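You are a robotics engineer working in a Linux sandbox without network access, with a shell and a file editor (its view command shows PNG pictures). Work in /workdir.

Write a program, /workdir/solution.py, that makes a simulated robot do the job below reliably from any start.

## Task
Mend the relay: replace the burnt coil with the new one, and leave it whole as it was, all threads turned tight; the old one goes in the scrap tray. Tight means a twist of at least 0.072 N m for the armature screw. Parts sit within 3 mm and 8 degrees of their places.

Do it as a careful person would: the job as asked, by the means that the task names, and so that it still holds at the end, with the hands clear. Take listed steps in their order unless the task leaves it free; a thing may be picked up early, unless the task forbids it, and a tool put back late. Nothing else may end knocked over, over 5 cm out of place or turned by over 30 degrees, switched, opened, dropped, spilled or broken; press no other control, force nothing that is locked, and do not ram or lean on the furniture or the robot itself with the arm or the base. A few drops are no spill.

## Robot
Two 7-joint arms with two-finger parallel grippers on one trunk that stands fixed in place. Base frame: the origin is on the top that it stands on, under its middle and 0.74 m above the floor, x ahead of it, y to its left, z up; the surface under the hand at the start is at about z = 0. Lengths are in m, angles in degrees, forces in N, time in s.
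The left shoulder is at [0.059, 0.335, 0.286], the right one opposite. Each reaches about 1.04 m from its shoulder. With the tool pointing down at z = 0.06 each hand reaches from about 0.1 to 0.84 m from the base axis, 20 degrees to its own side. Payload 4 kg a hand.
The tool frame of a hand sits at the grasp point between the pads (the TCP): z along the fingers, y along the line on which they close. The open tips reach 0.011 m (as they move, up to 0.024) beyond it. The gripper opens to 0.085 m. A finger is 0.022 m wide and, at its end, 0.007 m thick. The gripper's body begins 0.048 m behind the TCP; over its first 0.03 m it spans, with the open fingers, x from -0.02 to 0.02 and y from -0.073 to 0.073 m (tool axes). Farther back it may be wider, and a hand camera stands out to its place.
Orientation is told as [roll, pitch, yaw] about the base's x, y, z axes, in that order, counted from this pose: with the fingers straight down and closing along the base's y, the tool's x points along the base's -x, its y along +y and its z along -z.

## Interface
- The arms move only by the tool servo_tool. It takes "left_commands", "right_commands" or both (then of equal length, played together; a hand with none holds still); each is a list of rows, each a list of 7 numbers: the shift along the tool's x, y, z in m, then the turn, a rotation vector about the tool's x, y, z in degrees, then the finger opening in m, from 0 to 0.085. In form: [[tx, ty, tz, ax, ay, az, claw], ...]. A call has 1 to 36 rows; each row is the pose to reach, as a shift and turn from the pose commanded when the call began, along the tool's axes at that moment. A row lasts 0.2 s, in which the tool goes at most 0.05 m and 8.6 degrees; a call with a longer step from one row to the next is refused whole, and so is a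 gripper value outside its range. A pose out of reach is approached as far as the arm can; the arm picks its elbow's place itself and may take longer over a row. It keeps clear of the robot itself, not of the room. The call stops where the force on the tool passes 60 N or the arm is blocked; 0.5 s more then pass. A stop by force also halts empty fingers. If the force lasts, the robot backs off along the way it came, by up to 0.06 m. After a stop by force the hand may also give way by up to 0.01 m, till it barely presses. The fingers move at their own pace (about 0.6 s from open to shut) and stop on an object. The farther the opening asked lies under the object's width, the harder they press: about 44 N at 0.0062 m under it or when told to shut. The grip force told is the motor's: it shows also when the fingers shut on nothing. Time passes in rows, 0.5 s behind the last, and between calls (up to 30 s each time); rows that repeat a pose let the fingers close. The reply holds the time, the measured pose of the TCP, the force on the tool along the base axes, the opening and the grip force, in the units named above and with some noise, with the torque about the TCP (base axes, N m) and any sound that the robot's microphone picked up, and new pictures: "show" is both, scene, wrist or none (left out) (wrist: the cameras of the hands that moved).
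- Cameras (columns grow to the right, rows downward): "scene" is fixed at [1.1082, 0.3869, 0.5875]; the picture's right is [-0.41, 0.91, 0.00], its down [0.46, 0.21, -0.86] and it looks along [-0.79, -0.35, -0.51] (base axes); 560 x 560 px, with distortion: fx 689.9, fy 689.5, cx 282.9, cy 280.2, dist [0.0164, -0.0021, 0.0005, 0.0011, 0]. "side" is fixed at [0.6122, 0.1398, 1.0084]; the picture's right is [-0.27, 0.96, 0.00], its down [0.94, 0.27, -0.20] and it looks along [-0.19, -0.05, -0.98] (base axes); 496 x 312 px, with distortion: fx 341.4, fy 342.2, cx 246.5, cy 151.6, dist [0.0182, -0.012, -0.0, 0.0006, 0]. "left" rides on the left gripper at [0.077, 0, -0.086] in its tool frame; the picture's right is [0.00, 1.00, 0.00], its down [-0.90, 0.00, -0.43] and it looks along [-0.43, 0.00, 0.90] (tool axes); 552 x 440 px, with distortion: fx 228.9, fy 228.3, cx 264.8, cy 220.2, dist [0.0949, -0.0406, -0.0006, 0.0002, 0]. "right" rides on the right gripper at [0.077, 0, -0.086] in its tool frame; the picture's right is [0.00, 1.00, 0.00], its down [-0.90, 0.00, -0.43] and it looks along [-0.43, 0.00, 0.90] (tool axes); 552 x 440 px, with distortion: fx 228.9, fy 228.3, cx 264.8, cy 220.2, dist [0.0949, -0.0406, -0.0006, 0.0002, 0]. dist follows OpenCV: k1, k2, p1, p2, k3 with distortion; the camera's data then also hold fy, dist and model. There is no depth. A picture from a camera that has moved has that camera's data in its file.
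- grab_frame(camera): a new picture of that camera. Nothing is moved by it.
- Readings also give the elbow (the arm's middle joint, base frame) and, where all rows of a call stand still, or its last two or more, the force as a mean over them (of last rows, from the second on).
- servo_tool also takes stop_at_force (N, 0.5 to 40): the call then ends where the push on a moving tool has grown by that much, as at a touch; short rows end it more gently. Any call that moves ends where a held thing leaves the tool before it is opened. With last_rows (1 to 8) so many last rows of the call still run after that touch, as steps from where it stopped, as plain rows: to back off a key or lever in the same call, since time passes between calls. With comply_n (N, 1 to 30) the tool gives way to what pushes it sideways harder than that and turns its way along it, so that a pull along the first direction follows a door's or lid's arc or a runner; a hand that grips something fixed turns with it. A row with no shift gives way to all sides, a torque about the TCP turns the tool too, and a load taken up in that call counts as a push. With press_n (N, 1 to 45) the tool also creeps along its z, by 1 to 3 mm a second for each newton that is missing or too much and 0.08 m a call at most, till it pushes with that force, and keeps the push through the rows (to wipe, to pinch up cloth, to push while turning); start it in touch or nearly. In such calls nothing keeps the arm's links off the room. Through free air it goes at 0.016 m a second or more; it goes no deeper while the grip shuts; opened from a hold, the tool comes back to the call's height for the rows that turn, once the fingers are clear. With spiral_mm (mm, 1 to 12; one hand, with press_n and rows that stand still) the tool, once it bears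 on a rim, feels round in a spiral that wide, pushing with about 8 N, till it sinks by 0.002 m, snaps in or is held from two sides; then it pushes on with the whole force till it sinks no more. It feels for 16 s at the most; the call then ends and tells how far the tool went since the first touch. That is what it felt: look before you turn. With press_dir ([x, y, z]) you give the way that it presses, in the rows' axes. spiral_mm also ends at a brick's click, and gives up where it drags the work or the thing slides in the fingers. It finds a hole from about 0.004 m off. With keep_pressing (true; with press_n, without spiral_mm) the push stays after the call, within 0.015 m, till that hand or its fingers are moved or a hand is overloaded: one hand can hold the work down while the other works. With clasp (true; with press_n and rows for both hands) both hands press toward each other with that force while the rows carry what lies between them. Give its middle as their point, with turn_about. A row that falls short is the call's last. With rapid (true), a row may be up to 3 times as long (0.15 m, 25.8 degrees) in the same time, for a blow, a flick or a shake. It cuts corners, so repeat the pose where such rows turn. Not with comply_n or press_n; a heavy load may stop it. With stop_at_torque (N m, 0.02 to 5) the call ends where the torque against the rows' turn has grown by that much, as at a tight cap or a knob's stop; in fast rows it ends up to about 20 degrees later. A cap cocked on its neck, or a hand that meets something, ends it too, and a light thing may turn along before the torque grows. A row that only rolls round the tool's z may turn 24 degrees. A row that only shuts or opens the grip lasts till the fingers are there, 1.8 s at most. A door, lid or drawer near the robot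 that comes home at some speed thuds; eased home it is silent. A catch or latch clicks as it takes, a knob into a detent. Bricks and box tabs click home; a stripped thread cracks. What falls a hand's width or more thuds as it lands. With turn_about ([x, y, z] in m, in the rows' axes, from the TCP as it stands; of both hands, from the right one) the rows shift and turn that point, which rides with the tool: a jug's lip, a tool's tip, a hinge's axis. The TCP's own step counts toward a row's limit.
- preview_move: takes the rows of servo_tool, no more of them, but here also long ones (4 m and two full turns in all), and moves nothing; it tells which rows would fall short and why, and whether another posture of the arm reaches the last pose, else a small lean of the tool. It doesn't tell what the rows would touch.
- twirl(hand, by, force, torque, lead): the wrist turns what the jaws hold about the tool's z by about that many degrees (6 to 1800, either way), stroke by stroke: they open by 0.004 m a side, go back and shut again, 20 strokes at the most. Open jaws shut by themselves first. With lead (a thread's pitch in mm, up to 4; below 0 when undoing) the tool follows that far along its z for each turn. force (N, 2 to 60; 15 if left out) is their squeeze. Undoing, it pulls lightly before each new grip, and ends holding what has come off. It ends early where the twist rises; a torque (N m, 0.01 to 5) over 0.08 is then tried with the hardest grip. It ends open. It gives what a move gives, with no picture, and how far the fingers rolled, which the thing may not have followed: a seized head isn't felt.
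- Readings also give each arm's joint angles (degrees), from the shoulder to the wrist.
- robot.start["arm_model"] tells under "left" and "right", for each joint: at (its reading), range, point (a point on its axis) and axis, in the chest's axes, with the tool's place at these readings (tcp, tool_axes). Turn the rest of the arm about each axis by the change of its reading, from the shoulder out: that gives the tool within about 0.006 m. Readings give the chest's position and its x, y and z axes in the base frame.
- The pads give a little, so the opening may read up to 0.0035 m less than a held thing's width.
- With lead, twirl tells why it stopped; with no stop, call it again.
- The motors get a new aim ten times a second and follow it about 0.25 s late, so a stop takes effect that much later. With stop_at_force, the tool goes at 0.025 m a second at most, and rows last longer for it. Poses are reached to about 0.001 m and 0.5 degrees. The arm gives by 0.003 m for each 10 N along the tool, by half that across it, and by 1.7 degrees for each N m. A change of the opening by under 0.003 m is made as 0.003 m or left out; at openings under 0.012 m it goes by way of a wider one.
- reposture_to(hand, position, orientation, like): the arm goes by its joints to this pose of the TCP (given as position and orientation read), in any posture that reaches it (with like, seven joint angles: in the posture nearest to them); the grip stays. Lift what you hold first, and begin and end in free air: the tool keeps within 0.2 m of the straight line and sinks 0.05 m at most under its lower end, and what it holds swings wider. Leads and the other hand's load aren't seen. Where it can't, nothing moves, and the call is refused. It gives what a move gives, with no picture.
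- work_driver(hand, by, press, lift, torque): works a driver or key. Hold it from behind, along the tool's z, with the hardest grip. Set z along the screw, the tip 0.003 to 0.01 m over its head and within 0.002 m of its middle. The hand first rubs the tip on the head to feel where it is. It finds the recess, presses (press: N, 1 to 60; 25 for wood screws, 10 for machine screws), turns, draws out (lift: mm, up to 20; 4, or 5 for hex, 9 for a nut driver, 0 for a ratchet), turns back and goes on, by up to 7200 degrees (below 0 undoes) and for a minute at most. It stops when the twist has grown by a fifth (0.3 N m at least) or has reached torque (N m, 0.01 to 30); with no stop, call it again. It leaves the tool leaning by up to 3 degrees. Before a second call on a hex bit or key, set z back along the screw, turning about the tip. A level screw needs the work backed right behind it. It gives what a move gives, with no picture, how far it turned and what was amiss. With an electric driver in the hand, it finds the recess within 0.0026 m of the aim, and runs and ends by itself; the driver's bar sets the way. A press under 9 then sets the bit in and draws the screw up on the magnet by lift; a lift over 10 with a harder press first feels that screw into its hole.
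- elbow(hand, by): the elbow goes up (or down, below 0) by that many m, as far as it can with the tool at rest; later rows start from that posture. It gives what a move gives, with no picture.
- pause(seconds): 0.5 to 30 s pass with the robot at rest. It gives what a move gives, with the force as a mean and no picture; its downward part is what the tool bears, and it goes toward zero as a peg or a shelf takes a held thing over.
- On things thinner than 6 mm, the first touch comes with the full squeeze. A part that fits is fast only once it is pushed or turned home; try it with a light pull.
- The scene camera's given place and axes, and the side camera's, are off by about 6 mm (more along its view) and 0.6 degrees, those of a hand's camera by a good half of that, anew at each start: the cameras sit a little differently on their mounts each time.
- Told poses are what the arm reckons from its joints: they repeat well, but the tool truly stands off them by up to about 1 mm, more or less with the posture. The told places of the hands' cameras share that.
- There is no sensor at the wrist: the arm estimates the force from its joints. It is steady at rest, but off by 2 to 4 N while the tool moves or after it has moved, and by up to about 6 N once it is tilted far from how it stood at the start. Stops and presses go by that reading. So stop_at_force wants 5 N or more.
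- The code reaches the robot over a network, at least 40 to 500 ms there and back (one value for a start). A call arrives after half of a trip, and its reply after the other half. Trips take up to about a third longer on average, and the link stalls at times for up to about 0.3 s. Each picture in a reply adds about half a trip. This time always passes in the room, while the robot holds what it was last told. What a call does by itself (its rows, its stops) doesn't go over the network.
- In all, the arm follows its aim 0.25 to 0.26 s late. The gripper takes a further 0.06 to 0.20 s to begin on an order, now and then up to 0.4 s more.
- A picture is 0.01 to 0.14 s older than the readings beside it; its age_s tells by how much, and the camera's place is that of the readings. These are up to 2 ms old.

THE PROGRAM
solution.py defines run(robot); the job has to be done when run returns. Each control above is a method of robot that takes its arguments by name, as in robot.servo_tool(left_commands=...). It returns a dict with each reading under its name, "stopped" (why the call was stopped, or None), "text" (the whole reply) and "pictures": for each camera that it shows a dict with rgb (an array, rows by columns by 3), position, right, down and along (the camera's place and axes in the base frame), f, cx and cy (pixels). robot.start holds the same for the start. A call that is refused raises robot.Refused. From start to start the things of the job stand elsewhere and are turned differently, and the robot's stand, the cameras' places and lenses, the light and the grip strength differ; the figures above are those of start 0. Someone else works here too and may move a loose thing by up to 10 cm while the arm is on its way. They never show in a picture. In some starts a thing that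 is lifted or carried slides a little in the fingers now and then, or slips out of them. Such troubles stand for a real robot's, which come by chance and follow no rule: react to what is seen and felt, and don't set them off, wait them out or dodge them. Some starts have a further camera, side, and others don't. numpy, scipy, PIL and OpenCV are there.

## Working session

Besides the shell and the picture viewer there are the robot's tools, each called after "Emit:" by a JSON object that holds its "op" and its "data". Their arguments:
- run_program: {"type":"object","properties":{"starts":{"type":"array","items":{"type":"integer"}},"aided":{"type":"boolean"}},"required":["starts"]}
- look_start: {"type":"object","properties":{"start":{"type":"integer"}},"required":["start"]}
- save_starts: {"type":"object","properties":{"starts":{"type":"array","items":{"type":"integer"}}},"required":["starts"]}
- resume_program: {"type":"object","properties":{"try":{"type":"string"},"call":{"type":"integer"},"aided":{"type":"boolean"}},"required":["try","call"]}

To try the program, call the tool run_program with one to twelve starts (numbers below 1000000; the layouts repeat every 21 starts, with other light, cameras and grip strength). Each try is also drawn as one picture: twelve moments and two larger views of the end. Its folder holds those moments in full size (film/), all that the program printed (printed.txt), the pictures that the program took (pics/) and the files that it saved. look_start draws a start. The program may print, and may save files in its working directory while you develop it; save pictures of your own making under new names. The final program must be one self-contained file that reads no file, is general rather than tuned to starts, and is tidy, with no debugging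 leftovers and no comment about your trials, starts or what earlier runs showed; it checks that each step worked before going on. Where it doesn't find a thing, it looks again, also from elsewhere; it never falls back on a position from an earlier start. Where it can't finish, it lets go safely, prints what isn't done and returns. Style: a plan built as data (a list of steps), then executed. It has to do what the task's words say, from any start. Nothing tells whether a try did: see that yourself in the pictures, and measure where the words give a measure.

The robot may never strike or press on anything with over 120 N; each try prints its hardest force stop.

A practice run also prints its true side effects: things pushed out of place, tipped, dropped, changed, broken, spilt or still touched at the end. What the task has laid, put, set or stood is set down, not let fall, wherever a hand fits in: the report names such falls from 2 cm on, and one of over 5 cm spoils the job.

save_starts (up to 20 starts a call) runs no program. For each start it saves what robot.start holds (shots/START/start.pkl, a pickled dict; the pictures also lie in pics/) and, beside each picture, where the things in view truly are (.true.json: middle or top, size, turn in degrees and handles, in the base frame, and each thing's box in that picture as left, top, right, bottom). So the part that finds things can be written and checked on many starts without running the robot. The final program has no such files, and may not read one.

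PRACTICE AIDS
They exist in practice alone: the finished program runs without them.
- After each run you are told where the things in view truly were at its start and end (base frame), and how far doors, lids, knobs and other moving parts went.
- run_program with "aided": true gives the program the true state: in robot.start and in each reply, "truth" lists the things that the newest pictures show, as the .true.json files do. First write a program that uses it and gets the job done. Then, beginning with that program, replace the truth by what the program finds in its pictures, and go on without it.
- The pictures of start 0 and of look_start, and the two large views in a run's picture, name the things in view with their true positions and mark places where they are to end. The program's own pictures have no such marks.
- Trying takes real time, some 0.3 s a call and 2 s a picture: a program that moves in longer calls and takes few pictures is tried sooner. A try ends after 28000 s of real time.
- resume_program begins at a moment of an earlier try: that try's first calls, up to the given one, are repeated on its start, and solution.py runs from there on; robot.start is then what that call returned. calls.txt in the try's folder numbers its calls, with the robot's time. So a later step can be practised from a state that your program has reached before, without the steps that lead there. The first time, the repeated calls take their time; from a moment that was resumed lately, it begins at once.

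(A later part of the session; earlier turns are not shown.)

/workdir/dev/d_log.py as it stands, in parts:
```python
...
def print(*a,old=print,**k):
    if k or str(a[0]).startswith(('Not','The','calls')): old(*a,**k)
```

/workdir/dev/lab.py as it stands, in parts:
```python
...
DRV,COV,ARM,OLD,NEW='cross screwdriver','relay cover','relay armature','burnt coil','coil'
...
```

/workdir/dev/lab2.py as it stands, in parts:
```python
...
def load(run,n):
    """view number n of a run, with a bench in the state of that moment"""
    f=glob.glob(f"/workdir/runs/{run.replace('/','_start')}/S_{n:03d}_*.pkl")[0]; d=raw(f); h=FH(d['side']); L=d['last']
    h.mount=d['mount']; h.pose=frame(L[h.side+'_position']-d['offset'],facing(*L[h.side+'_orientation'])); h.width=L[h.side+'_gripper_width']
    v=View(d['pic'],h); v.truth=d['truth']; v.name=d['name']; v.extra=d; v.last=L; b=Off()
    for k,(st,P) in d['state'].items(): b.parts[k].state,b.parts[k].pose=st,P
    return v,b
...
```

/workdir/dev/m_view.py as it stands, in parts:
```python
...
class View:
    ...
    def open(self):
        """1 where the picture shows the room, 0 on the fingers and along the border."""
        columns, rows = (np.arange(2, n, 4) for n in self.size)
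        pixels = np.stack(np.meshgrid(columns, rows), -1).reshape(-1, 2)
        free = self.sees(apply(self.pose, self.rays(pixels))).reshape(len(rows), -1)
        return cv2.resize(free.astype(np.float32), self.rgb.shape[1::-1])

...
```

```bash
cd /workdir; sed -n '98,142p' dev/m_geom.py; cat > /tmp/t3.py <<'E'
from lab2 import *
f=open('/workdir/runs/049_start73/states.pkl','rb'); S={}
try:
    while True: n,st=pickle.load(f); S[n]=st
except EOFError: pass
print(S[251]['hands']['left']['held'].round(3), S[252]['hands']['left']['held'].round(3))
for n in range(44,59):
    v,b=load('049/73',n); print(n,v.name,v.truth[ARM]['centre'],v.truth[ARM]['yaw'],v.truth[ARM]['tilt'],v.last['left_position'],v.last['left_orientation'],v.last['left_joint angles'])
E
./py /tmp/t3.py; ls runs/049_start73 | head; sed -n '700,712p' runs/049_start73/calls.txt
```

```text
class Arm:
    """Kinematics of one arm, to choose elbow-up postures."""

    def __init__(self, start, side):
        model, chest = start['arm_model'][side], vec(*start['chest position'])
        self.sense = 1 if side == 'left' else -1
        self.rest = vec(*model['at'])
        self.limit = np.array(model['range'], float)
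        self.points = np.array(model['point']) + chest
        self.axes = np.array([vec(*a) / norm(a) for a in model['axis']])
        axes = Rotation.from_matrix(np.array(model['tool_axes']).T).as_matrix()
        self.tool = frame(vec(*model['tcp']) + chest, axes)
        self.shoulder = self.points[1]

    def forward(self, joints):
        T, points, axes = np.eye(4), [], []
        for p, a, change in zip(self.points, self.axes, joints - self.rest):
            points.append(apply(T, p))
            axes.append(T[:3, :3] @ a)
            R = rot(*(a * change))
            T = T @ frame(p - R @ p, R)
        return T @ self.tool, np.array(points), np.array(axes)

    def posture(self, goal):
        """Joint angles for a tool pose, the elbow as high as the limits allow, or None."""
        wrist = goal[:3, 3] - 0.31 * goal[:3, 2] - self.shoulder
        q = vec(-self.sense * math.degrees(math.atan2(wrist[1], wrist[0])), 30, 0, 90, 0, 60, 0)
        q[6] = self.sense * twist_about_z(self.forward(q)[0][:3, :3].T @ goal[:3, :3])
        free = [0, 1, 3, 4, 5, 6]
        for swivel in (0, 15, -15, 30, -30):
            q[2] = swivel
            for _ in range(40):
                T, points, axes = self.forward(q)
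                error = np.r_[goal[:3, 3] - T[:3, 3], 0.3 * np.radians(rotvec(goal[:3, :3] @ T[:3, :3].T))]
                if norm(error) < 1e-4:
                    break
                J = np.vstack([np.cross(axes, T[:3, 3] - points).T, 0.3 * axes.T])[:, free]
                step = np.degrees(J.T @ np.linalg.solve(J @ J.T + 1e-4 * np.eye(6), error))
                q[free] += step * min(1, 17 / np.abs(step).max())
            else:
                return None
            q = wrap(q)
            if (q > self.limit[:, 0] + 4).all() and (q < self.limit[:, 1] - 4).all():
                return q
        return None
[[ 0.28  0.    0.96 -0.02]
 [-0.   -1.    0.   -0.  ]
 [ 0.96 -0.   -0.28  0.02]
 [ 0.    0.    0.    1.  ]] [[ 0.28  0.    0.96 -0.02]
 [-0.   -1.    0.   -0.  ]
 [ 0.96 -0.   -0.28  0.02]
 [ 0.    0.    0.    1.  ]]
44 049/73 044_find [0.502, 0.07, 0.084] 179.0 0 [0.5299, 0.2062, 0.1404] [-0.2, -0.1, 164.3] [15.6, 33.6, 1.4, 92.7, -0.7, 53.8, 1.6]
45 049/73 045_find [0.502, 0.07, 0.084] 179.0 0 [0.5187, 0.2024, 0.1381] [0.0, 0.2, 130.3] [14.5, 32.6, -1.2, 95.1, 0.7, 52.1, 33.8]
46 049/73 046_lay_screw [0.502, 0.07, 0.084] 179.0 0 [0.4908, 0.2252, 0.0655] [0.1, 0.0, 164.8] [13.8, 36.6, 0.6, 105.6, -0.8, 37.8, 2.5]
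47 049/73 047_pick [0.502, 0.07, 0.084] 179.0 0 [0.5038, 0.2169, 0.1644] [0.1, -0.1, -179.9] [14.4, 28.6, 0.4, 96.6, -0.4, 54.9, -13.8]
48 049/73 048_pick [0.502, 0.07, 0.084] 179.0 0 [0.5049, 0.2177, 0.0748] [-0.1, 0.1, 179.6] [14.4, 36.9, 0.4, 102.3, -0.2, 40.7, -13.6]
49 049/73 049_release [0.502, 0.067, 0.085] 175.0 11 [0.4399, 0.1863, 0.1144] [-0.1, 0.0, -91.7] [42.9, 30.0, 31.5, 111.1, -21.8, 45.0, -87.5]
50 049/73 050_lay_screw [0.502, 0.067, 0.085] 175.0 11 [0.4334, 0.1879, 0.0649] [-0.1, 0.3, 157.9] [21.0, 32.9, 0.4, 114.5, -0.3, 32.3, 1.7]
51 049/73 051_pick [0.502, 0.067, 0.085] 175.0 11 [0.4444, 0.18, 0.165] [-0.1, 0.1, -179.9] [21.5, 23.4, 0.4, 105.5, -0.1, 51.0, -21.2]
52 049/73 052_pick [0.502, 0.067, 0.085] 175.0 11 [0.4449, 0.1798, 0.0741] [0.2, -0.2, 179.6] [21.0, 33.1, 0.0, 111.0, -0.4, 36.0, -20.3]
53 049/73 053_find [0.502, 0.067, 0.085] 175.0 11 [0.4659, 0.1789, 0.1397] [0.0, 0.1, 158.5] [19.7, 27.9, -0.7, 103.5, 0.5, 48.4, 0.7]
54 049/73 054_find [0.502, 0.067, 0.085] 175.0 11 [0.4541, 0.179, 0.1351] [0.4, 0.0, 124.7] [18.6, 27.5, -2.7, 105.7, 1.3, 47.0, 33.4]
55 049/73 055_lay_screw [0.502, 0.067, 0.085] 175.0 11 [0.4283, 0.2058, 0.0625] [-0.2, -0.2, 160.4] [18.7, 32.5, 0.1, 116.2, 0.3, 31.5, 0.7]
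56 049/73 056_pick [0.502, 0.067, 0.085] 175.0 11 [0.4344, 0.1861, 0.1653] [-0.2, 0.2, 89.6] [19.0, 22.2, -2.4, 107.6, 1.0, 50.0, 68.6]
57 049/73 057_pick [0.502, 0.067, 0.085] 175.0 11 [0.4373, 0.1856, 0.0741] [0.1, -0.1, 89.9] [19.2, 32.4, -2.2, 112.7, 2.2, 35.1, 67.2]
58 049/73 058_release [0.502, 0.067, 0.085] 175.0 11 [0.4398, 0.169, 0.1144] [-0.2, 0.2, 89.9] [20.4, 28.4, -3.2, 109.3, 2.1, 42.1, 65.4]
S_001_restore.pkl
S_002_restore.pkl
S_003_restore.pkl
S_004_pick.pkl
S_005_pick.pkl
S_006_pick.pkl
S_007_review_hold.pkl
S_008_review_hold.pkl
S_009_review_hold.pkl
S_010_release.pkl
700 1926.0 s servo_tool
701 1927.6 s servo_tool
702 1929.2 s servo_tool
703 1930.9 s servo_tool
704 1933.1 s servo_tool
705 1937.8 s servo_tool
706 1939.2 s servo_tool
707 1943.2 s servo_tool
708 1944.8 s servo_tool
709 1946.5 s servo_tool
710 1948.1 s servo_tool
711 1949.7 s servo_tool
712 1951.2 s servo_tool
```

```bash
cd /workdir && ls && wc -l dev/m_*.py && cat mk && cat mkx
```

```text
__pycache__
crop.py
dev
lg
m.png
m1.png
mk
mkx
montage.py
pics
py
runs
shots
solution.py
st
start0
sub.py
t1.py
t10.py
t2.py
t3.py
t4.py
t5.py
t6.py
t7.py
t8.py
t9.py
   485 dev/m_bench.py
   183 dev/m_find.py
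   142 dev/m_geom.py
   238 dev/m_hand.py
   629 dev/m_job.py
    57 dev/m_parts.py
   175 dev/m_shape.py
   228 dev/m_view.py
  2137 total
#!/bin/bash
# mk [dev]: build solution.py
cd /workdir; cat dev/m_{geom,hand,shape,view,parts,find,bench,job}.py > solution.py
[ -n "$1" ] && cat "${@/#/dev/}" >> solution.py
python -m py_compile solution.py && wc -l solution.py; python -m pyflakes solution.py 2>/dev/null | grep -v "redefinition"
python dev/smoke.py
#!/usr/bin/env python
# mkx RUN/START CALL|vVIEW script.py : solution.py that resumes with the state of that moment; script defines go(job)
import sys,pickle,base64,glob,os,subprocess,zlib
r,at,script=sys.argv[1:4]; d='/workdir/runs/'+r.replace('/','_start'); src=os.environ.get('FROM',r); sd='/workdir/runs/'+src.replace('/','_start')
model=pickle.load(open(sd+'/model.pkl' if os.path.exists(sd+'/model.pkl') else f"/workdir/shots/{r.split('/')[1]}/start.pkl",'rb')); model={k:model[k] for k in('arm_model','chest position')}
if at[0]=='v':
    hands={}
    for f in sorted(glob.glob(d+'/S_*.pkl'))[:int(at[1:])]:
        v=pickle.load(open(f,'rb')); hands[v['side']]=dict(mount=v['mount'],offset=v['offset'],part=v['part'],held=v['held'])
    st=dict(parts=v['state'],hands=hands,job={})
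else:
    f=open(d+'/states.pkl','rb')
    while True:
        n,st=pickle.load(f)
        if n>=int(at): break
ov=[pickle.load(open(f,'rb')) for f in sorted(glob.glob(sd+'/S_*_survey.pkl'))[:3]]
blob=base64.b64encode(zlib.compress(pickle.dumps((model,st,[(o['pic'],o['last']) for o in ov])))).decode()
subprocess.run(['./mk','d_log.py'])
open('/workdir/solution.py','a').write(f"\nBLOB='{blob}'\n"+open('/workdir/dev/d_resume.py').read()+open('/workdir/dev/'+script).read())
```

```bash
cd /workdir && cat dev/m_job.py
```

```text
# ---------------------------------------------------------------- the job

SCREW_X = -0.025
HEAD = vec(SCREW_X, 0, 0.086)
# The top of the undone screw's head in the armature's frame: standing on its post, and hanging free.
STANDING_HEAD, HANGING_HEAD = vec(-0.033, 0, 0.0115), vec(-0.033, 0, 0.0065)
PLATE_HOLE = vec(-0.033, 0, 0.003)
# How far the head rises at least till the screw is out of its thread.
THREAD = 0.0035
TIP = vec(0, 0, 0.168)
AIMS = 0.001 * np.array([(0, 0), (1, 0), (-1, 0), (0, 1), (0, -1), (0, 0), (2, 0), (-2, 0), (0, 2), (0, -2)])


class Job(Bench):
    """The steps of the repair. Each one can be begun again after a setback."""

    def __init__(self, robot):
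        super().__init__(robot)
        self.driver_place = self.tab_trust = self.head_picture = self.tight_head = self.watch_error = None
        self.driver_out = self.screw_out = self.snapped = False
        self.head = HEAD[2]

    def survey(self):
        left = self.left
        self.make_room(left)
        self.overviews = []
        for station in STATIONS:
            left.go(station)
            self.overviews.append(left.look())
        self.spot_out(self.relay, self.overviews)
        views = self.overviews + self.measure(left)[::4]
        for part in (self.cover, self.armature, self.burnt):
            part.pose, part.state = self.seat(part), 'fitted'
        for part in (self.tray, self.driver, self.coil):
            self.spot_out(part, views)

    def spot_out(self, part, views):
        part.lose()
        if not self.accept(part, *best_of(self.search(part, view, AHEAD, 0.6) for view in views)):
            self.find(part)

    def measure_relay(self):
        self.measure(self.left)
        self.measure(self.right)

    # ------------------------------------------------------------ the parts

    def lift(self, part):
        """Take a part in the left hand and draw it off what it stands on."""
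        left = self.left
        self.find(part)
        screwed_on = part is self.armature and part.state == 'fitted'
        self.pick(left, part)
        if not screwed_on:
            left.slide(0.012, 0.002)
            return
        if self.head_picture is None:
            self.head_picture = section(left.view, apply(self.seat(part), STANDING_HEAD), 0.0045)
        gripped = left.pose
        stopped = left.slide(0.012, 0.001, stop_at_force=8)['stopped']
        if not stopped:
            self.review_hold(left)
        if stopped or apply(inv(self.relay.pose) @ left.pose @ left.held, (-0.033, 0, 0))[2] < 0.08:
            left.advance(gripped)
            self.release(left, 'fitted', self.seat(part))
            raise Unscrew('the screw still holds the armature')

    def set_aside(self, name):
        part = self.parts[name]
        for _ in range(4):
            if part.state == 'parked' and (part is self.cover or not self.fallen(part)):
                return
            self.lift(part)
            self.set_down(self.left)
        raise Retry(f'the {name} does not stand')

    def ready_coil(self):
        """Stand the new coil on the table, and turn its frame so that its tabs are on the y sides."""
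        left, coil = self.left, self.coil
        if coil.state == 'fitted' or coil.state == 'parked' and not self.fallen(coil) and self.tab_trust is not None:
            return
        self.tab_trust = None
        self.set_aside(coil.name)
        contrast, first = {}, 225 + wrap(heading(coil.pose) - 225, 90)
        for yaw in (first, first + 90):
            goals = [left.aimed(apply(coil.pose, (0, 0, 0.015)), 0.17, facing(0, -pitch, yaw + back))
                     for pitch in (40, 25) for back in (0, 180)]
            goal = goals[self.best(left, goals, WIDE, None)]
            goal[2, 3] += max(self.relief(None, 0.01).sunk(apply(goal, hand_points(WIDE))) + 0.01, 0)
            left.go(goal)
            view = left.look()
            if self.follow(coil, view) > 0.01 or coil.state != 'parked':
                raise Retry('the new coil has been moved')
            side = 90 * round(heading(inv(coil.pose) @ goal) / 90)
            contrast[side % 180] = tab_contrast(view, coil.pose @ turn(z=side)) + 0.03
        left.back_off(0.04)
        self.tab_trust = min(abs(math.log(contrast[90] / contrast[0])), 2)
        if contrast[0] > contrast[90]:
            coil.pose = coil.pose @ turn(z=90)

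    def in_tray(self, part):
        point = apply(inv(self.tray.pose), part.centre)
        return (abs(point) < (0.055, 0.04, 0.04)).all()

    def scrap_coil(self):
        left, burnt, tray = self.left, self.burnt, self.tray
        self.find(tray)
        self.find(burnt)
        if self.in_tray(burnt):
            return
        if burnt.state != 'fitted':
            self.set_aside(burnt.name)
        self.lift(burnt)

        def place():
            square = flat(*tray.pose[:3, 3], wrap(heading(tray.pose), 180)) @ shift(0.015, 0, 0.004)
            return self.facing_left_arm(square)

        via = [down((self.relay.pose[0, 3] - 0.09, self.relay.pose[1, 3], 0.1), 180)]
        for _ in range(3):
            self.carry(left, *via, shift(z=0.04) @ place() @ inv(left.held))
            via = []
            if self.follow(tray, left.look()) < 0.008:
                break
        if abs(self.bring(left, place())) > 0.009:
            tray.lose()
            raise Retry('the burnt coil did not reach the floor of the tray')
        self.follow(burnt, self.release(left, 'parked', place()))
        if not self.in_tray(burnt):
            raise Retry('the burnt coil is not in the tray')

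    def facing_left_arm(self, place):
        """The place of a held part that is the same both ways round, the way that has the camera on the far side."""
        return place if (place @ inv(self.left.held))[0, 0] > 0 else place @ turn(z=180)

    def too_high(self, place):
        return (self.left.pose @ self.left.held - place)[2, 3]

    def seen_too_high(self, place):
        """How far above its place the held part shows, whether or not it has slid in the fingers."""
        part, view = self.left.part, self.left.look()
        starts = ranked(part, view, [shift(z=rise) @ place for rise in (0, 0.003, 0.006)], 0.003)
        _, pose = best_of(refine(part, view, start, (0.002, 0.002, 0.003, 0, 0, 0)) for _, start in starts)
        return (pose - place)[2, 3]

    def confirm_seated(self, part, place):
        self.follow(part, self.release(self.left, 'fitted', place))
        miss = inv(place) @ part.pose
        if part.state != 'fitted' or norm(miss[:2, 3]) > 0.0027 or abs(heading(miss)) > 6:
            part.state = 'loose'
            raise Retry(f'the {part.name} does not sit in its place')

    def fit_coil(self):
        left, coil = self.left, self.coil
        self.find(coil)
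        if coil.state == 'fitted':
            return
        self.ready_coil()
        self.lift(coil)
        seat = self.facing_left_arm(self.seat(coil))
        if self.bring(left, seat) > 0.003:
            left.press(8, spiral_mm=4)
        left.press(12)
        if self.too_high(seat) > 0.0025 and self.seen_too_high(seat) > 0.004:
            self.tab_trust -= 1.5
            if self.tab_trust < 0:
                self.tab_trust, left.held = 1, left.held @ turn(z=90)
            raise Retry('the new coil does not go into its socket')
        self.confirm_seated(coil, seat)

    def lay_screw(self):
        """Find the fallen screw from close by, and tip it over if it stands on its head."""
        left, screw = self.left, self.screw
        if screw.pose is None:
            screw.pose = self.relay.pose @ shift(y=0.1)
        for _ in range(5):
            self.find(screw)
            left.opening = WIDE
            left.go(left.aimed(screw.centre, 0.16, left.leaning(screw.centre)))
            if self.accept(screw, *self.search(screw, left.look(), screw.centre, 0.1)):
                if screw.pose[2, 2] > -0.9:
                    return
                self.pick(left, screw)
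                foot = flat(*screw.centre[:2], self.top, heading(left.pose))
                goals = [foot @ flat(0, 0, 0.005, yaw) @ turn(y=-50) @ inv(foot) @ left.pose for yaw in (0, 90, -90, 180)]
                goal = goals[self.best(left, goals, left.width, screw)]
                left.slide(0.012, 0.002)
                left.move(shift(z=0.008) @ goal, goal, rest=1)
                left.let_go()
                left.back_off(0.05)
            screw.lose()
        raise Retry('the screw does not lie on its side')

    def replace_screw(self):
        """Stand the fallen screw in the hole of the fitted armature, with the hand nearly level."""
        left, screw = self.left, self.screw
        self.lay_screw()
        self.lift(screw)
        if abs(left.held[1, 2]) > 0.5:
            raise Retry('the screw has to be taken by its head')
        place = self.seat(self.armature) @ frame(STANDING_HEAD) @ shift(z=-screw.high[2])
        goals = [place @ turn(z=yaw) @ inv(left.held) for yaw in (-70, -90, -110)]
        goal = goals[self.best(left, goals, left.width, screw)]
        left.go(shift(z=0.025) @ goal)
        if left.lower(goal) > 0.002:
            left.press(6, spiral_mm=3, press_dir=(-left.pose[2, :3]).tolist())
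        if self.too_high(place) > 0.0025:
            left.slide(0.015, 0.002)
            self.armature.lose()
            raise Retry('the screw does not go into the armature')
        left.room = left.width + 0.006
        left.let_go()
        screw.lose()
        self.screw_out = False
        left.slide(0.03, 0.002)

    def tip_armature(self):
        """Tip the armature low over the table: a screw that has toppled slides off, one that hangs in its hole stays."""
        left, screw = self.left, self.screw
        self.lift(self.armature)
        tilts = [shift(z=0.012) @ turn(y=-angle) @ shift(0.041) for angle in (0, 30, 60, 30, 0)]
        place = self.spot(left, tilts[2], []) @ inv(tilts[2])
        goals = [place @ tilt @ inv(left.held) for tilt in tilts]
        self.carry(left, goals[0])
        left.move(*goals[:3], rest=5)
        left.move(*goals[3:])
        screw.pose, screw.state = place, 'loose'
        self.set_down(left)
        screw.lose()

    def head_off(self, hole):
        """How far sideways from the hole in its post the screw of the held armature shows, or None."""
        if self.head_picture is None or self.screw_out:
            return None
        view, near = self.left.look(), apply(self.armature.pose, HANGING_HEAD)
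        near[2] = max(near[2], hole[2])
        score, head = head_from_above(view, near, self.head_picture)
        return (head - hole) * (1, 1, 0) if score > 0.5 and norm(head - near) < 0.0045 else None

    def lead_screw_in(self, goal, hole):
        """Bring the screw, which hangs loose in the held armature, into the hole in its post; tells whether it went."""
        left = self.left

        def aim_at(point):
            for _ in range(8):
                off = self.head_off(hole)
                if off is None:
                    off = (apply(self.armature.pose, HANGING_HEAD) - hole) * (1, 1, 0)
                error = vec(*point, goal[2, 3] + 0.009 - left.pose[2, 3]) - off
                if norm(error[:2]) < 0.0003 and abs(error[2]) < 0.001:
                    break
                left.hop(0.8 * error)

        def sinks_to(height):
            left.slide(goal[2, 3] + height - left.pose[2, 3], 0.0005)
            off = self.head_off(hole)
            return off is None or norm(off) < 0.0015

        left.move(shift(z=0.02) @ goal, shift(z=0.009) @ goal, step=0.003, rest=1)
        for aim in AIMS[:5]:
            aim_at(0.8 * aim)
            if all(sinks_to(height) for height in (0.006, 0.0045)):
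                left.settle(at_height(goal, left.pose[2, 3]))
                return True
            left.slide(goal[2, 3] + 0.009 - left.pose[2, 3], 0.001)
        return False

    def fit_armature(self):
        self.find(self.armature)
        if self.armature.state != 'fitted':
            self.lay_armature_on()
        if self.screw_out:
            self.replace_screw()

    def check_hole(self):
        self.screw_out = bool(hole_from_above(self.left.view, apply(self.armature.pose, PLATE_HOLE))[0] > 0.8)

    def lay_armature_on(self):
        left, armature = self.left, self.armature
        self.set_aside(armature.name)
        self.pick(left, armature)
        self.check_hole()
        left.slide(0.012, 0.002)
        if left.held[0, 0] > 0:
            raise Retry('the armature has to be taken from its other end')
        seat = self.seat(armature)
        goal, hole = self.hover(left, seat), apply(seat, STANDING_HEAD)
        if self.screw_out:
            lies = left.lower(goal) < 0.003
        else:
            lies = self.lead_screw_in(goal, hole) and left.touch_down(goal[2, 3]) < 0.003
        off = self.head_off(hole)
        if not lies or off is not None and norm(off) > 0.002:
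            left.slide(0.012, 0.001)
            raise Retry('the armature does not lie on its posts with the screw standing in its hole')
        self.confirm_seated(armature, seat)
        self.check_hole()

    def snap(self, forces):
        self.snapped = any('heard: snap' in self.left.press(force)['text'] for force in forces)

    def fit_cover(self):
        left, cover = self.left, self.cover
        if self.snapped:
            return
        self.lift(cover)
        if left.held[2, 2] > -0.95:
            raise Retry('the cover has to be stood up first')
        seat = self.facing_left_arm(self.seat(cover))
        if self.bring(left, seat) > 0.004:
            left.press(8, spiral_mm=5)
        if self.too_high(seat) > 0.008:
            raise Retry('the cover does not go over the relay')
        self.snap((15, 23, 30))
        if not self.snapped and self.too_high(seat) > 0.004:
            raise Retry('the cover does not go onto the base')
        self.release(left, 'fitted', seat)
        if not self.snapped:
            self.push_cover_home()

    def push_cover_home(self):
        """Press on the cover's top with the shut fingers."""
        left = self.left
        touch = self.seat(self.cover) @ down((0, 0, self.cover.high[2] + SHUT_TIPS), 180)
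        left.opening = 0
        left.move(shift(z=0.03) @ touch, rest=4)
        left.advance(shift(z=-0.003) @ touch)
        self.snap((20, 35, 45))
        high = (left.pose - touch)[2, 3]
        left.slide(0.04, 0.01)
        if not self.snapped and high > 0.001:
            raise Retry('the cover does not snap on')

    # ------------------------------------------------------------ the driver

    @property
    def wielding(self):
        """Whether the left hand holds the driver from behind."""
        return self.left.part is self.driver and self.left.held[2, 2] > 0.75

    @property
    def meeting(self):
        """The right hand's pose while the hands pass the driver."""
        return frame((0.35, self.relay.pose[1, 3] + 0.15, 0.15), rot(0, 0, 8) @ rot(45, 0, 0) @ facing(0, 0, 90))

    def hand_over(self, giver, taker, goal, held):
        taker.move(goal @ shift(z=-0.06), rest=1)
        arrived = taker.advance(goal)
        if arrived:
            taker.settle(goal)
        giver.check_hold()
        if not (arrived and taker.close(HANDLE_WIDTH)):
            raise Retry(f'the {taker.side} hand did not get hold of the driver')
        taker.take(self.driver, held)
        giver.let_go()

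    def fetch_driver(self):
        """The right hand picks the driver up across its handle and passes it to the left one."""
        left, right, driver = self.left, self.right, self.driver
        self.find(driver)
        goals, opening, _ = self.grips(right, driver)
        propped = norm(lean_of(driver.pose @ inv(driver.rests[0]))) > 6 or driver.centre[2] > self.top + 0.022
        if self.driver_out and (propped or self.best(right, goals, opening, driver) > 0):
            self.return_driver()
        lying = driver.pose @ inv(driver.rests[0])
        driver.pose, driver.state = flat(*lying[:2, 3], self.top, heading(lying)) @ driver.rests[0], 'parked'
        self.pick(right, driver)
        if self.driver_place is None:
            self.driver_place = right.pose @ right.held
        self.driver_out = True
        right.slide(0.01, 0.002)
        right.rise(0.15)
        right.travel(self.meeting)
        right.settle(self.meeting)
        self.review_hold(right)
        take = right.pose @ right.held @ inv(driver_in_hand(TIP))
        left.opening = 0.05
        left.travel(take @ shift(z=-0.1))
        self.hand_over(right, left, take, driver_in_hand(TIP))
        right.back_off(0.12)

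    def over_screw(self, height, roll=150, aim=(0, 0)):
        """The left hand's pose that has the driver's tip at this height above the table."""
        return self.relay.pose @ down((SCREW_X + aim[0], aim[1], height), roll) @ frame(-self.left.held[:3, 3])

    def watch_screw(self):
        """Bring the right hand to where its camera sees the screw and the driver's tip from the side."""
        right = self.right
        watch = self.relay.pose @ flat(SCREW_X, 0, 0.15, 202) @ shift(0.07) @ turn(y=30) @ down((0, 0, 0), 180)
        if norm((right.pose - watch)[:3, 3]) > 0.02:
            right.opening = WIDE
            right.rise(0.15)
            right.travel(watch @ shift(z=-0.11))
            right.move(watch)

    def peek(self):
        """The right camera's view from there, set right by where it first showed the screw's head."""
        view, near = self.right.look(), apply(self.relay.pose, HEAD)
        if self.watch_error is None:
            score, head = head_from_side(view, near)
            if score < 0.7:
                raise Retry('the head of the screw does not show')
            self.watch_error = (head - near) * (1, 1, 0)
            self.head = self.tight_head = head[2] - self.top
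        view.tool = frame(-self.watch_error) @ view.tool
        return view

    def screw_stands(self, view):
        """Whether the screw's head shows upright over its hole; if so its height is noted.

        An empty hole looks like a head that is right down, so the head must not have sunk all at once.
        """
        near = apply(self.relay.pose, HEAD)
        score, head = head_from_side(view, near)
        height = head[2] - self.top
        stands = score > 0.7 and norm((head - near)[:2]) < 0.002 and height > self.head - 0.003
        if stands:
            self.head = height
        return stands

    def gauge_tip(self, sense):
        """Hold the driver over the screw and measure with the right camera where its tip is in the left hand."""
        left = self.left
        self.watch_screw()
        if norm((left.pose - self.over_screw(0.13))[:2, 3]) > 0.05:
            left.move(shift(z=0.05) @ left.pose)
            left.travel(self.over_screw(0.135, 112))
        left.rise(self.over_screw(0.125)[2, 3])
        for height, rolls in ((0.125, (112,)), (0.112, (150 - 85 * sense, 150, 150 + 85 * sense))):
            sightings = []
            for roll in rolls:
                left.move(self.over_screw(height, roll), rest=2)
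                sightings.append((self.peek(), left.pose))
            score, tip = locate_tip(sightings, left.held[:3, 3])
            if score > 0.24:
                left.held = driver_in_hand(tip)
        if score < 0.24 or norm(tip[:2]) > 0.01:
            self.return_driver()
            raise Retry('the driver does not sit straight in the fingers')

    def return_driver(self):
        """Lay the driver back where it was taken from, out of whichever hand, or from where it has fallen."""
        left, right, driver = self.left, self.right, self.driver
        if not self.driver_out:
            return
        if self.wielding:
            lying = inv(DRIVER_GRIP) @ driver.rests[0]
            offer = self.meeting @ lying @ inv(driver_in_hand(TIP))
            left.rise(self.over_screw(0.13)[2, 3])
            left.travel(shift(z=0.05) @ offer)
            slid = TIP - left.held[:3, 3]
            closer = min(slid[2], 0.008)
            left.move(offer @ shift(0.28 * slid[0], 0.28 * slid[1], closer), rest=1)
            right.opening = WIDE
            right.back_off(0.11)
            right.travel(self.meeting @ shift(z=-0.12))
            self.hand_over(left, right, self.meeting, shift(x=closer - slid[2]) @ lying)
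            left.move(left.pose @ shift(z=-0.1), step=0.03)
        elif right.part is None:
            self.find(driver)
            if self.bother(right, driver, self.grips)[0]:
                self.lift(driver)
                self.set_down(left)
            self.pick(right, driver)
        self.make_room(right)
        if right.pose[2, 3] > 0.1:
            right.travel(at_height(self.driver_place @ inv(right.held), 0.15))
        self.bring(right, self.driver_place)
        self.follow(driver, self.release(right, 'parked', self.driver_place))
        if norm(driver.centre - apply(self.driver_place, driver.middle)) > 0.025:
            raise Retry('the driver does not lie in its place')
        self.driver_out = False

    def stroke(self, sense, force):
        """Press the tip into the screw and turn it half way round; tells whether it has come up tight."""
        left, tip = self.left, self.left.held[:3, 3]
        wrist, hover = left.read('joint angles')[6], left.pose[2, 3]

        def twist(degrees, rows, torque):
            steps = [STILL] * 6 + [turn(z=sense * degrees * (i + 1) / rows) for i in range(rows)]
            stop = {'stop_at_torque': torque} if sense > 0 else {}
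            return 'torque' in (left.send(steps, press_n=force, turn_about=tip.tolist(), **stop)['stopped'] or '')

        nearly_down = sense > 0 and self.head < self.tight_head + 0.0008
        tight = twist(90 if nearly_down else 179.9, 22, 0.3) and twist(24, 12, 0.25)
        left.slide(hover - left.pose[2, 3], 0.003)
        back = np.clip(left.arm.sense * (wrist - left.read('joint angles')[6]), -179.9, 179.9)
        left.send([turn(z=back * min(i + 1, 9) / 9) for i in range(10)])
        return tight

    def strokes(self, sense):
        """Work the screw under the right camera's eye, for as long as it stands in its hole.

        Gives, stroke by stroke, the rises of its head and whether it is tight.
        """
        left, rises, stalls, misses, tight, known = self.left, [], 0, 0, False, None
        for _ in range(90):
            if known is None:
                self.gauge_tip(sense)
            goal = self.over_screw(self.head + 0.007, 150 + 90 * sense, AIMS[stalls % len(AIMS)])
            left.move(goal, step=0.01, rest=1)
            left.settle(goal, left.held[:3, 3])
            view = self.peek()
            expected, slack = (left.held[:3, 3], 0.0018) if known is None else (known, 0.0009)
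            tip = locate_tip([(view, left.pose)], expected)[1]
            if (view.apart(*apply(left.pose, (tip, expected))) > (slack, 0.003)).any():
                known = None
                continue
            if known is None:
                known = tip
            if not self.screw_stands(view):
                known, misses = None, misses + 1
                if misses > 2:
                    return
                continue
            rises.append(self.head - self.tight_head)
            yield rises, tight
            if len(rises) > 5 and sense * (rises[-6] - rises[-1]) < 0.0005:
                rises, stalls = rises[-1:], stalls + 1
                if sense > 0 and rises[-1] > 0.8 * THREAD and stalls > 2:
                    raise Unscrew('the screw does not find its thread')
            tight = self.stroke(sense, min(6 + 2 * stalls, 12))
        raise Retry('the screw does not follow the driver')

    def undo_screw(self):
        if not self.wielding:
            self.find(self.armature)
            if self.armature.state != 'fitted':
                return
            self.fetch_driver()
        for rises, _ in self.strokes(-1):
            if len(rises) > 3 and rises[-1] > THREAD and rises[-1] - rises[-4] < 0.0004:
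                self.head_picture = None
                return

    def tighten_screw(self):
        if not self.wielding:
            self.find(self.armature)
            if self.armature.state != 'fitted' or self.screw_out:
                self.return_driver()
                self.fit_armature()
            self.fetch_driver()
        was_tight = False
        for rises, tight in self.strokes(1):
            if tight and was_tight:
                if rises[-1] > 0.0012:
                    raise Unscrew('the screw binds before it is down')
                return
            was_tight = tight
        self.return_driver()
        self.tip_armature()
        raise Retry('the screw does not stand in its hole')

    # ------------------------------------------------------------ setbacks and the end

    def recover(self):
        """Draw the empty hands back, and put down what the hands hold but for a driver that is at work."""
        for hand in (self.right, self.left):
            if hand.part is None and hand.pose[2, 3] < 0.22:
                if hand.opening == 0:
                    hand.let_go()
                hand.back_off(0.12)
        if self.driver.state == 'lost' and self.armature.state == 'fitted' and self.head > 0.087:
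            self.armature.lose()
        if self.right.part:
            self.return_driver()
        if self.left.part and not self.wielding:
            self.set_down(self.left)

    def clear_hands(self):
        self.make_room(self.left)
        self.make_room(self.right)

    def give_up(self):
        def lay_down(hand):
            if hand.part:
                hand.advance(at_height(hand.pose, self.top + 0.025))
                hand.let_go()
            hand.rise(SAFE_HEIGHT)

        for action in (self.recover, self.return_driver, lambda: lay_down(self.left), lambda: lay_down(self.right)):
            try:
                action()
            except (Retry, Stuck, self.link.robot.Refused):
                continue


PLAN = [
    ('look the table over', Job.survey),
    ('take the cover off', Job.set_aside, 'cover'),
    ('measure the open relay', Job.measure_relay),
    ('undo the armature screw', Job.undo_screw),
    ('put the screwdriver back', Job.return_driver),
    ('stand the new coil ready', Job.ready_coil),
    ('take the armature off', Job.set_aside, 'armature'),
    ('put the burnt coil in the scrap tray', Job.scrap_coil),
    ('fit the new coil', Job.fit_coil),
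    ('put the armature on', Job.fit_armature),
    ('tighten the armature screw', Job.tighten_screw),
    ('put the screwdriver back again', Job.return_driver),
    ('snap the cover on', Job.fit_cover),
    ('take the hands clear', Job.clear_hands),
]
MOST_SETBACKS = 20


def run(robot):
    job, setbacks = Job(robot), [0] * len(PLAN)
    index, troubled = 0, False
    while index < len(PLAN):
        text, action, *arguments = PLAN[index]
        try:
            if troubled:
                job.recover()
            action(job, *arguments)
            index, troubled = index + 1, False
        except (Retry, Stuck, robot.Refused) as trouble:
            print(f'{text}: {trouble}')
            setbacks[index] += 1
            if isinstance(trouble, Stuck) or setbacks[index] > MOST_SETBACKS:
                job.give_up()
                print('Not done:', '; '.join(step[0] for step in PLAN[index:]))
                return
            if isinstance(trouble, Unscrew):
                index = [step[1] for step in PLAN].index(Job.undo_screw)
            troubled = True
    print('The relay is mended.')
```

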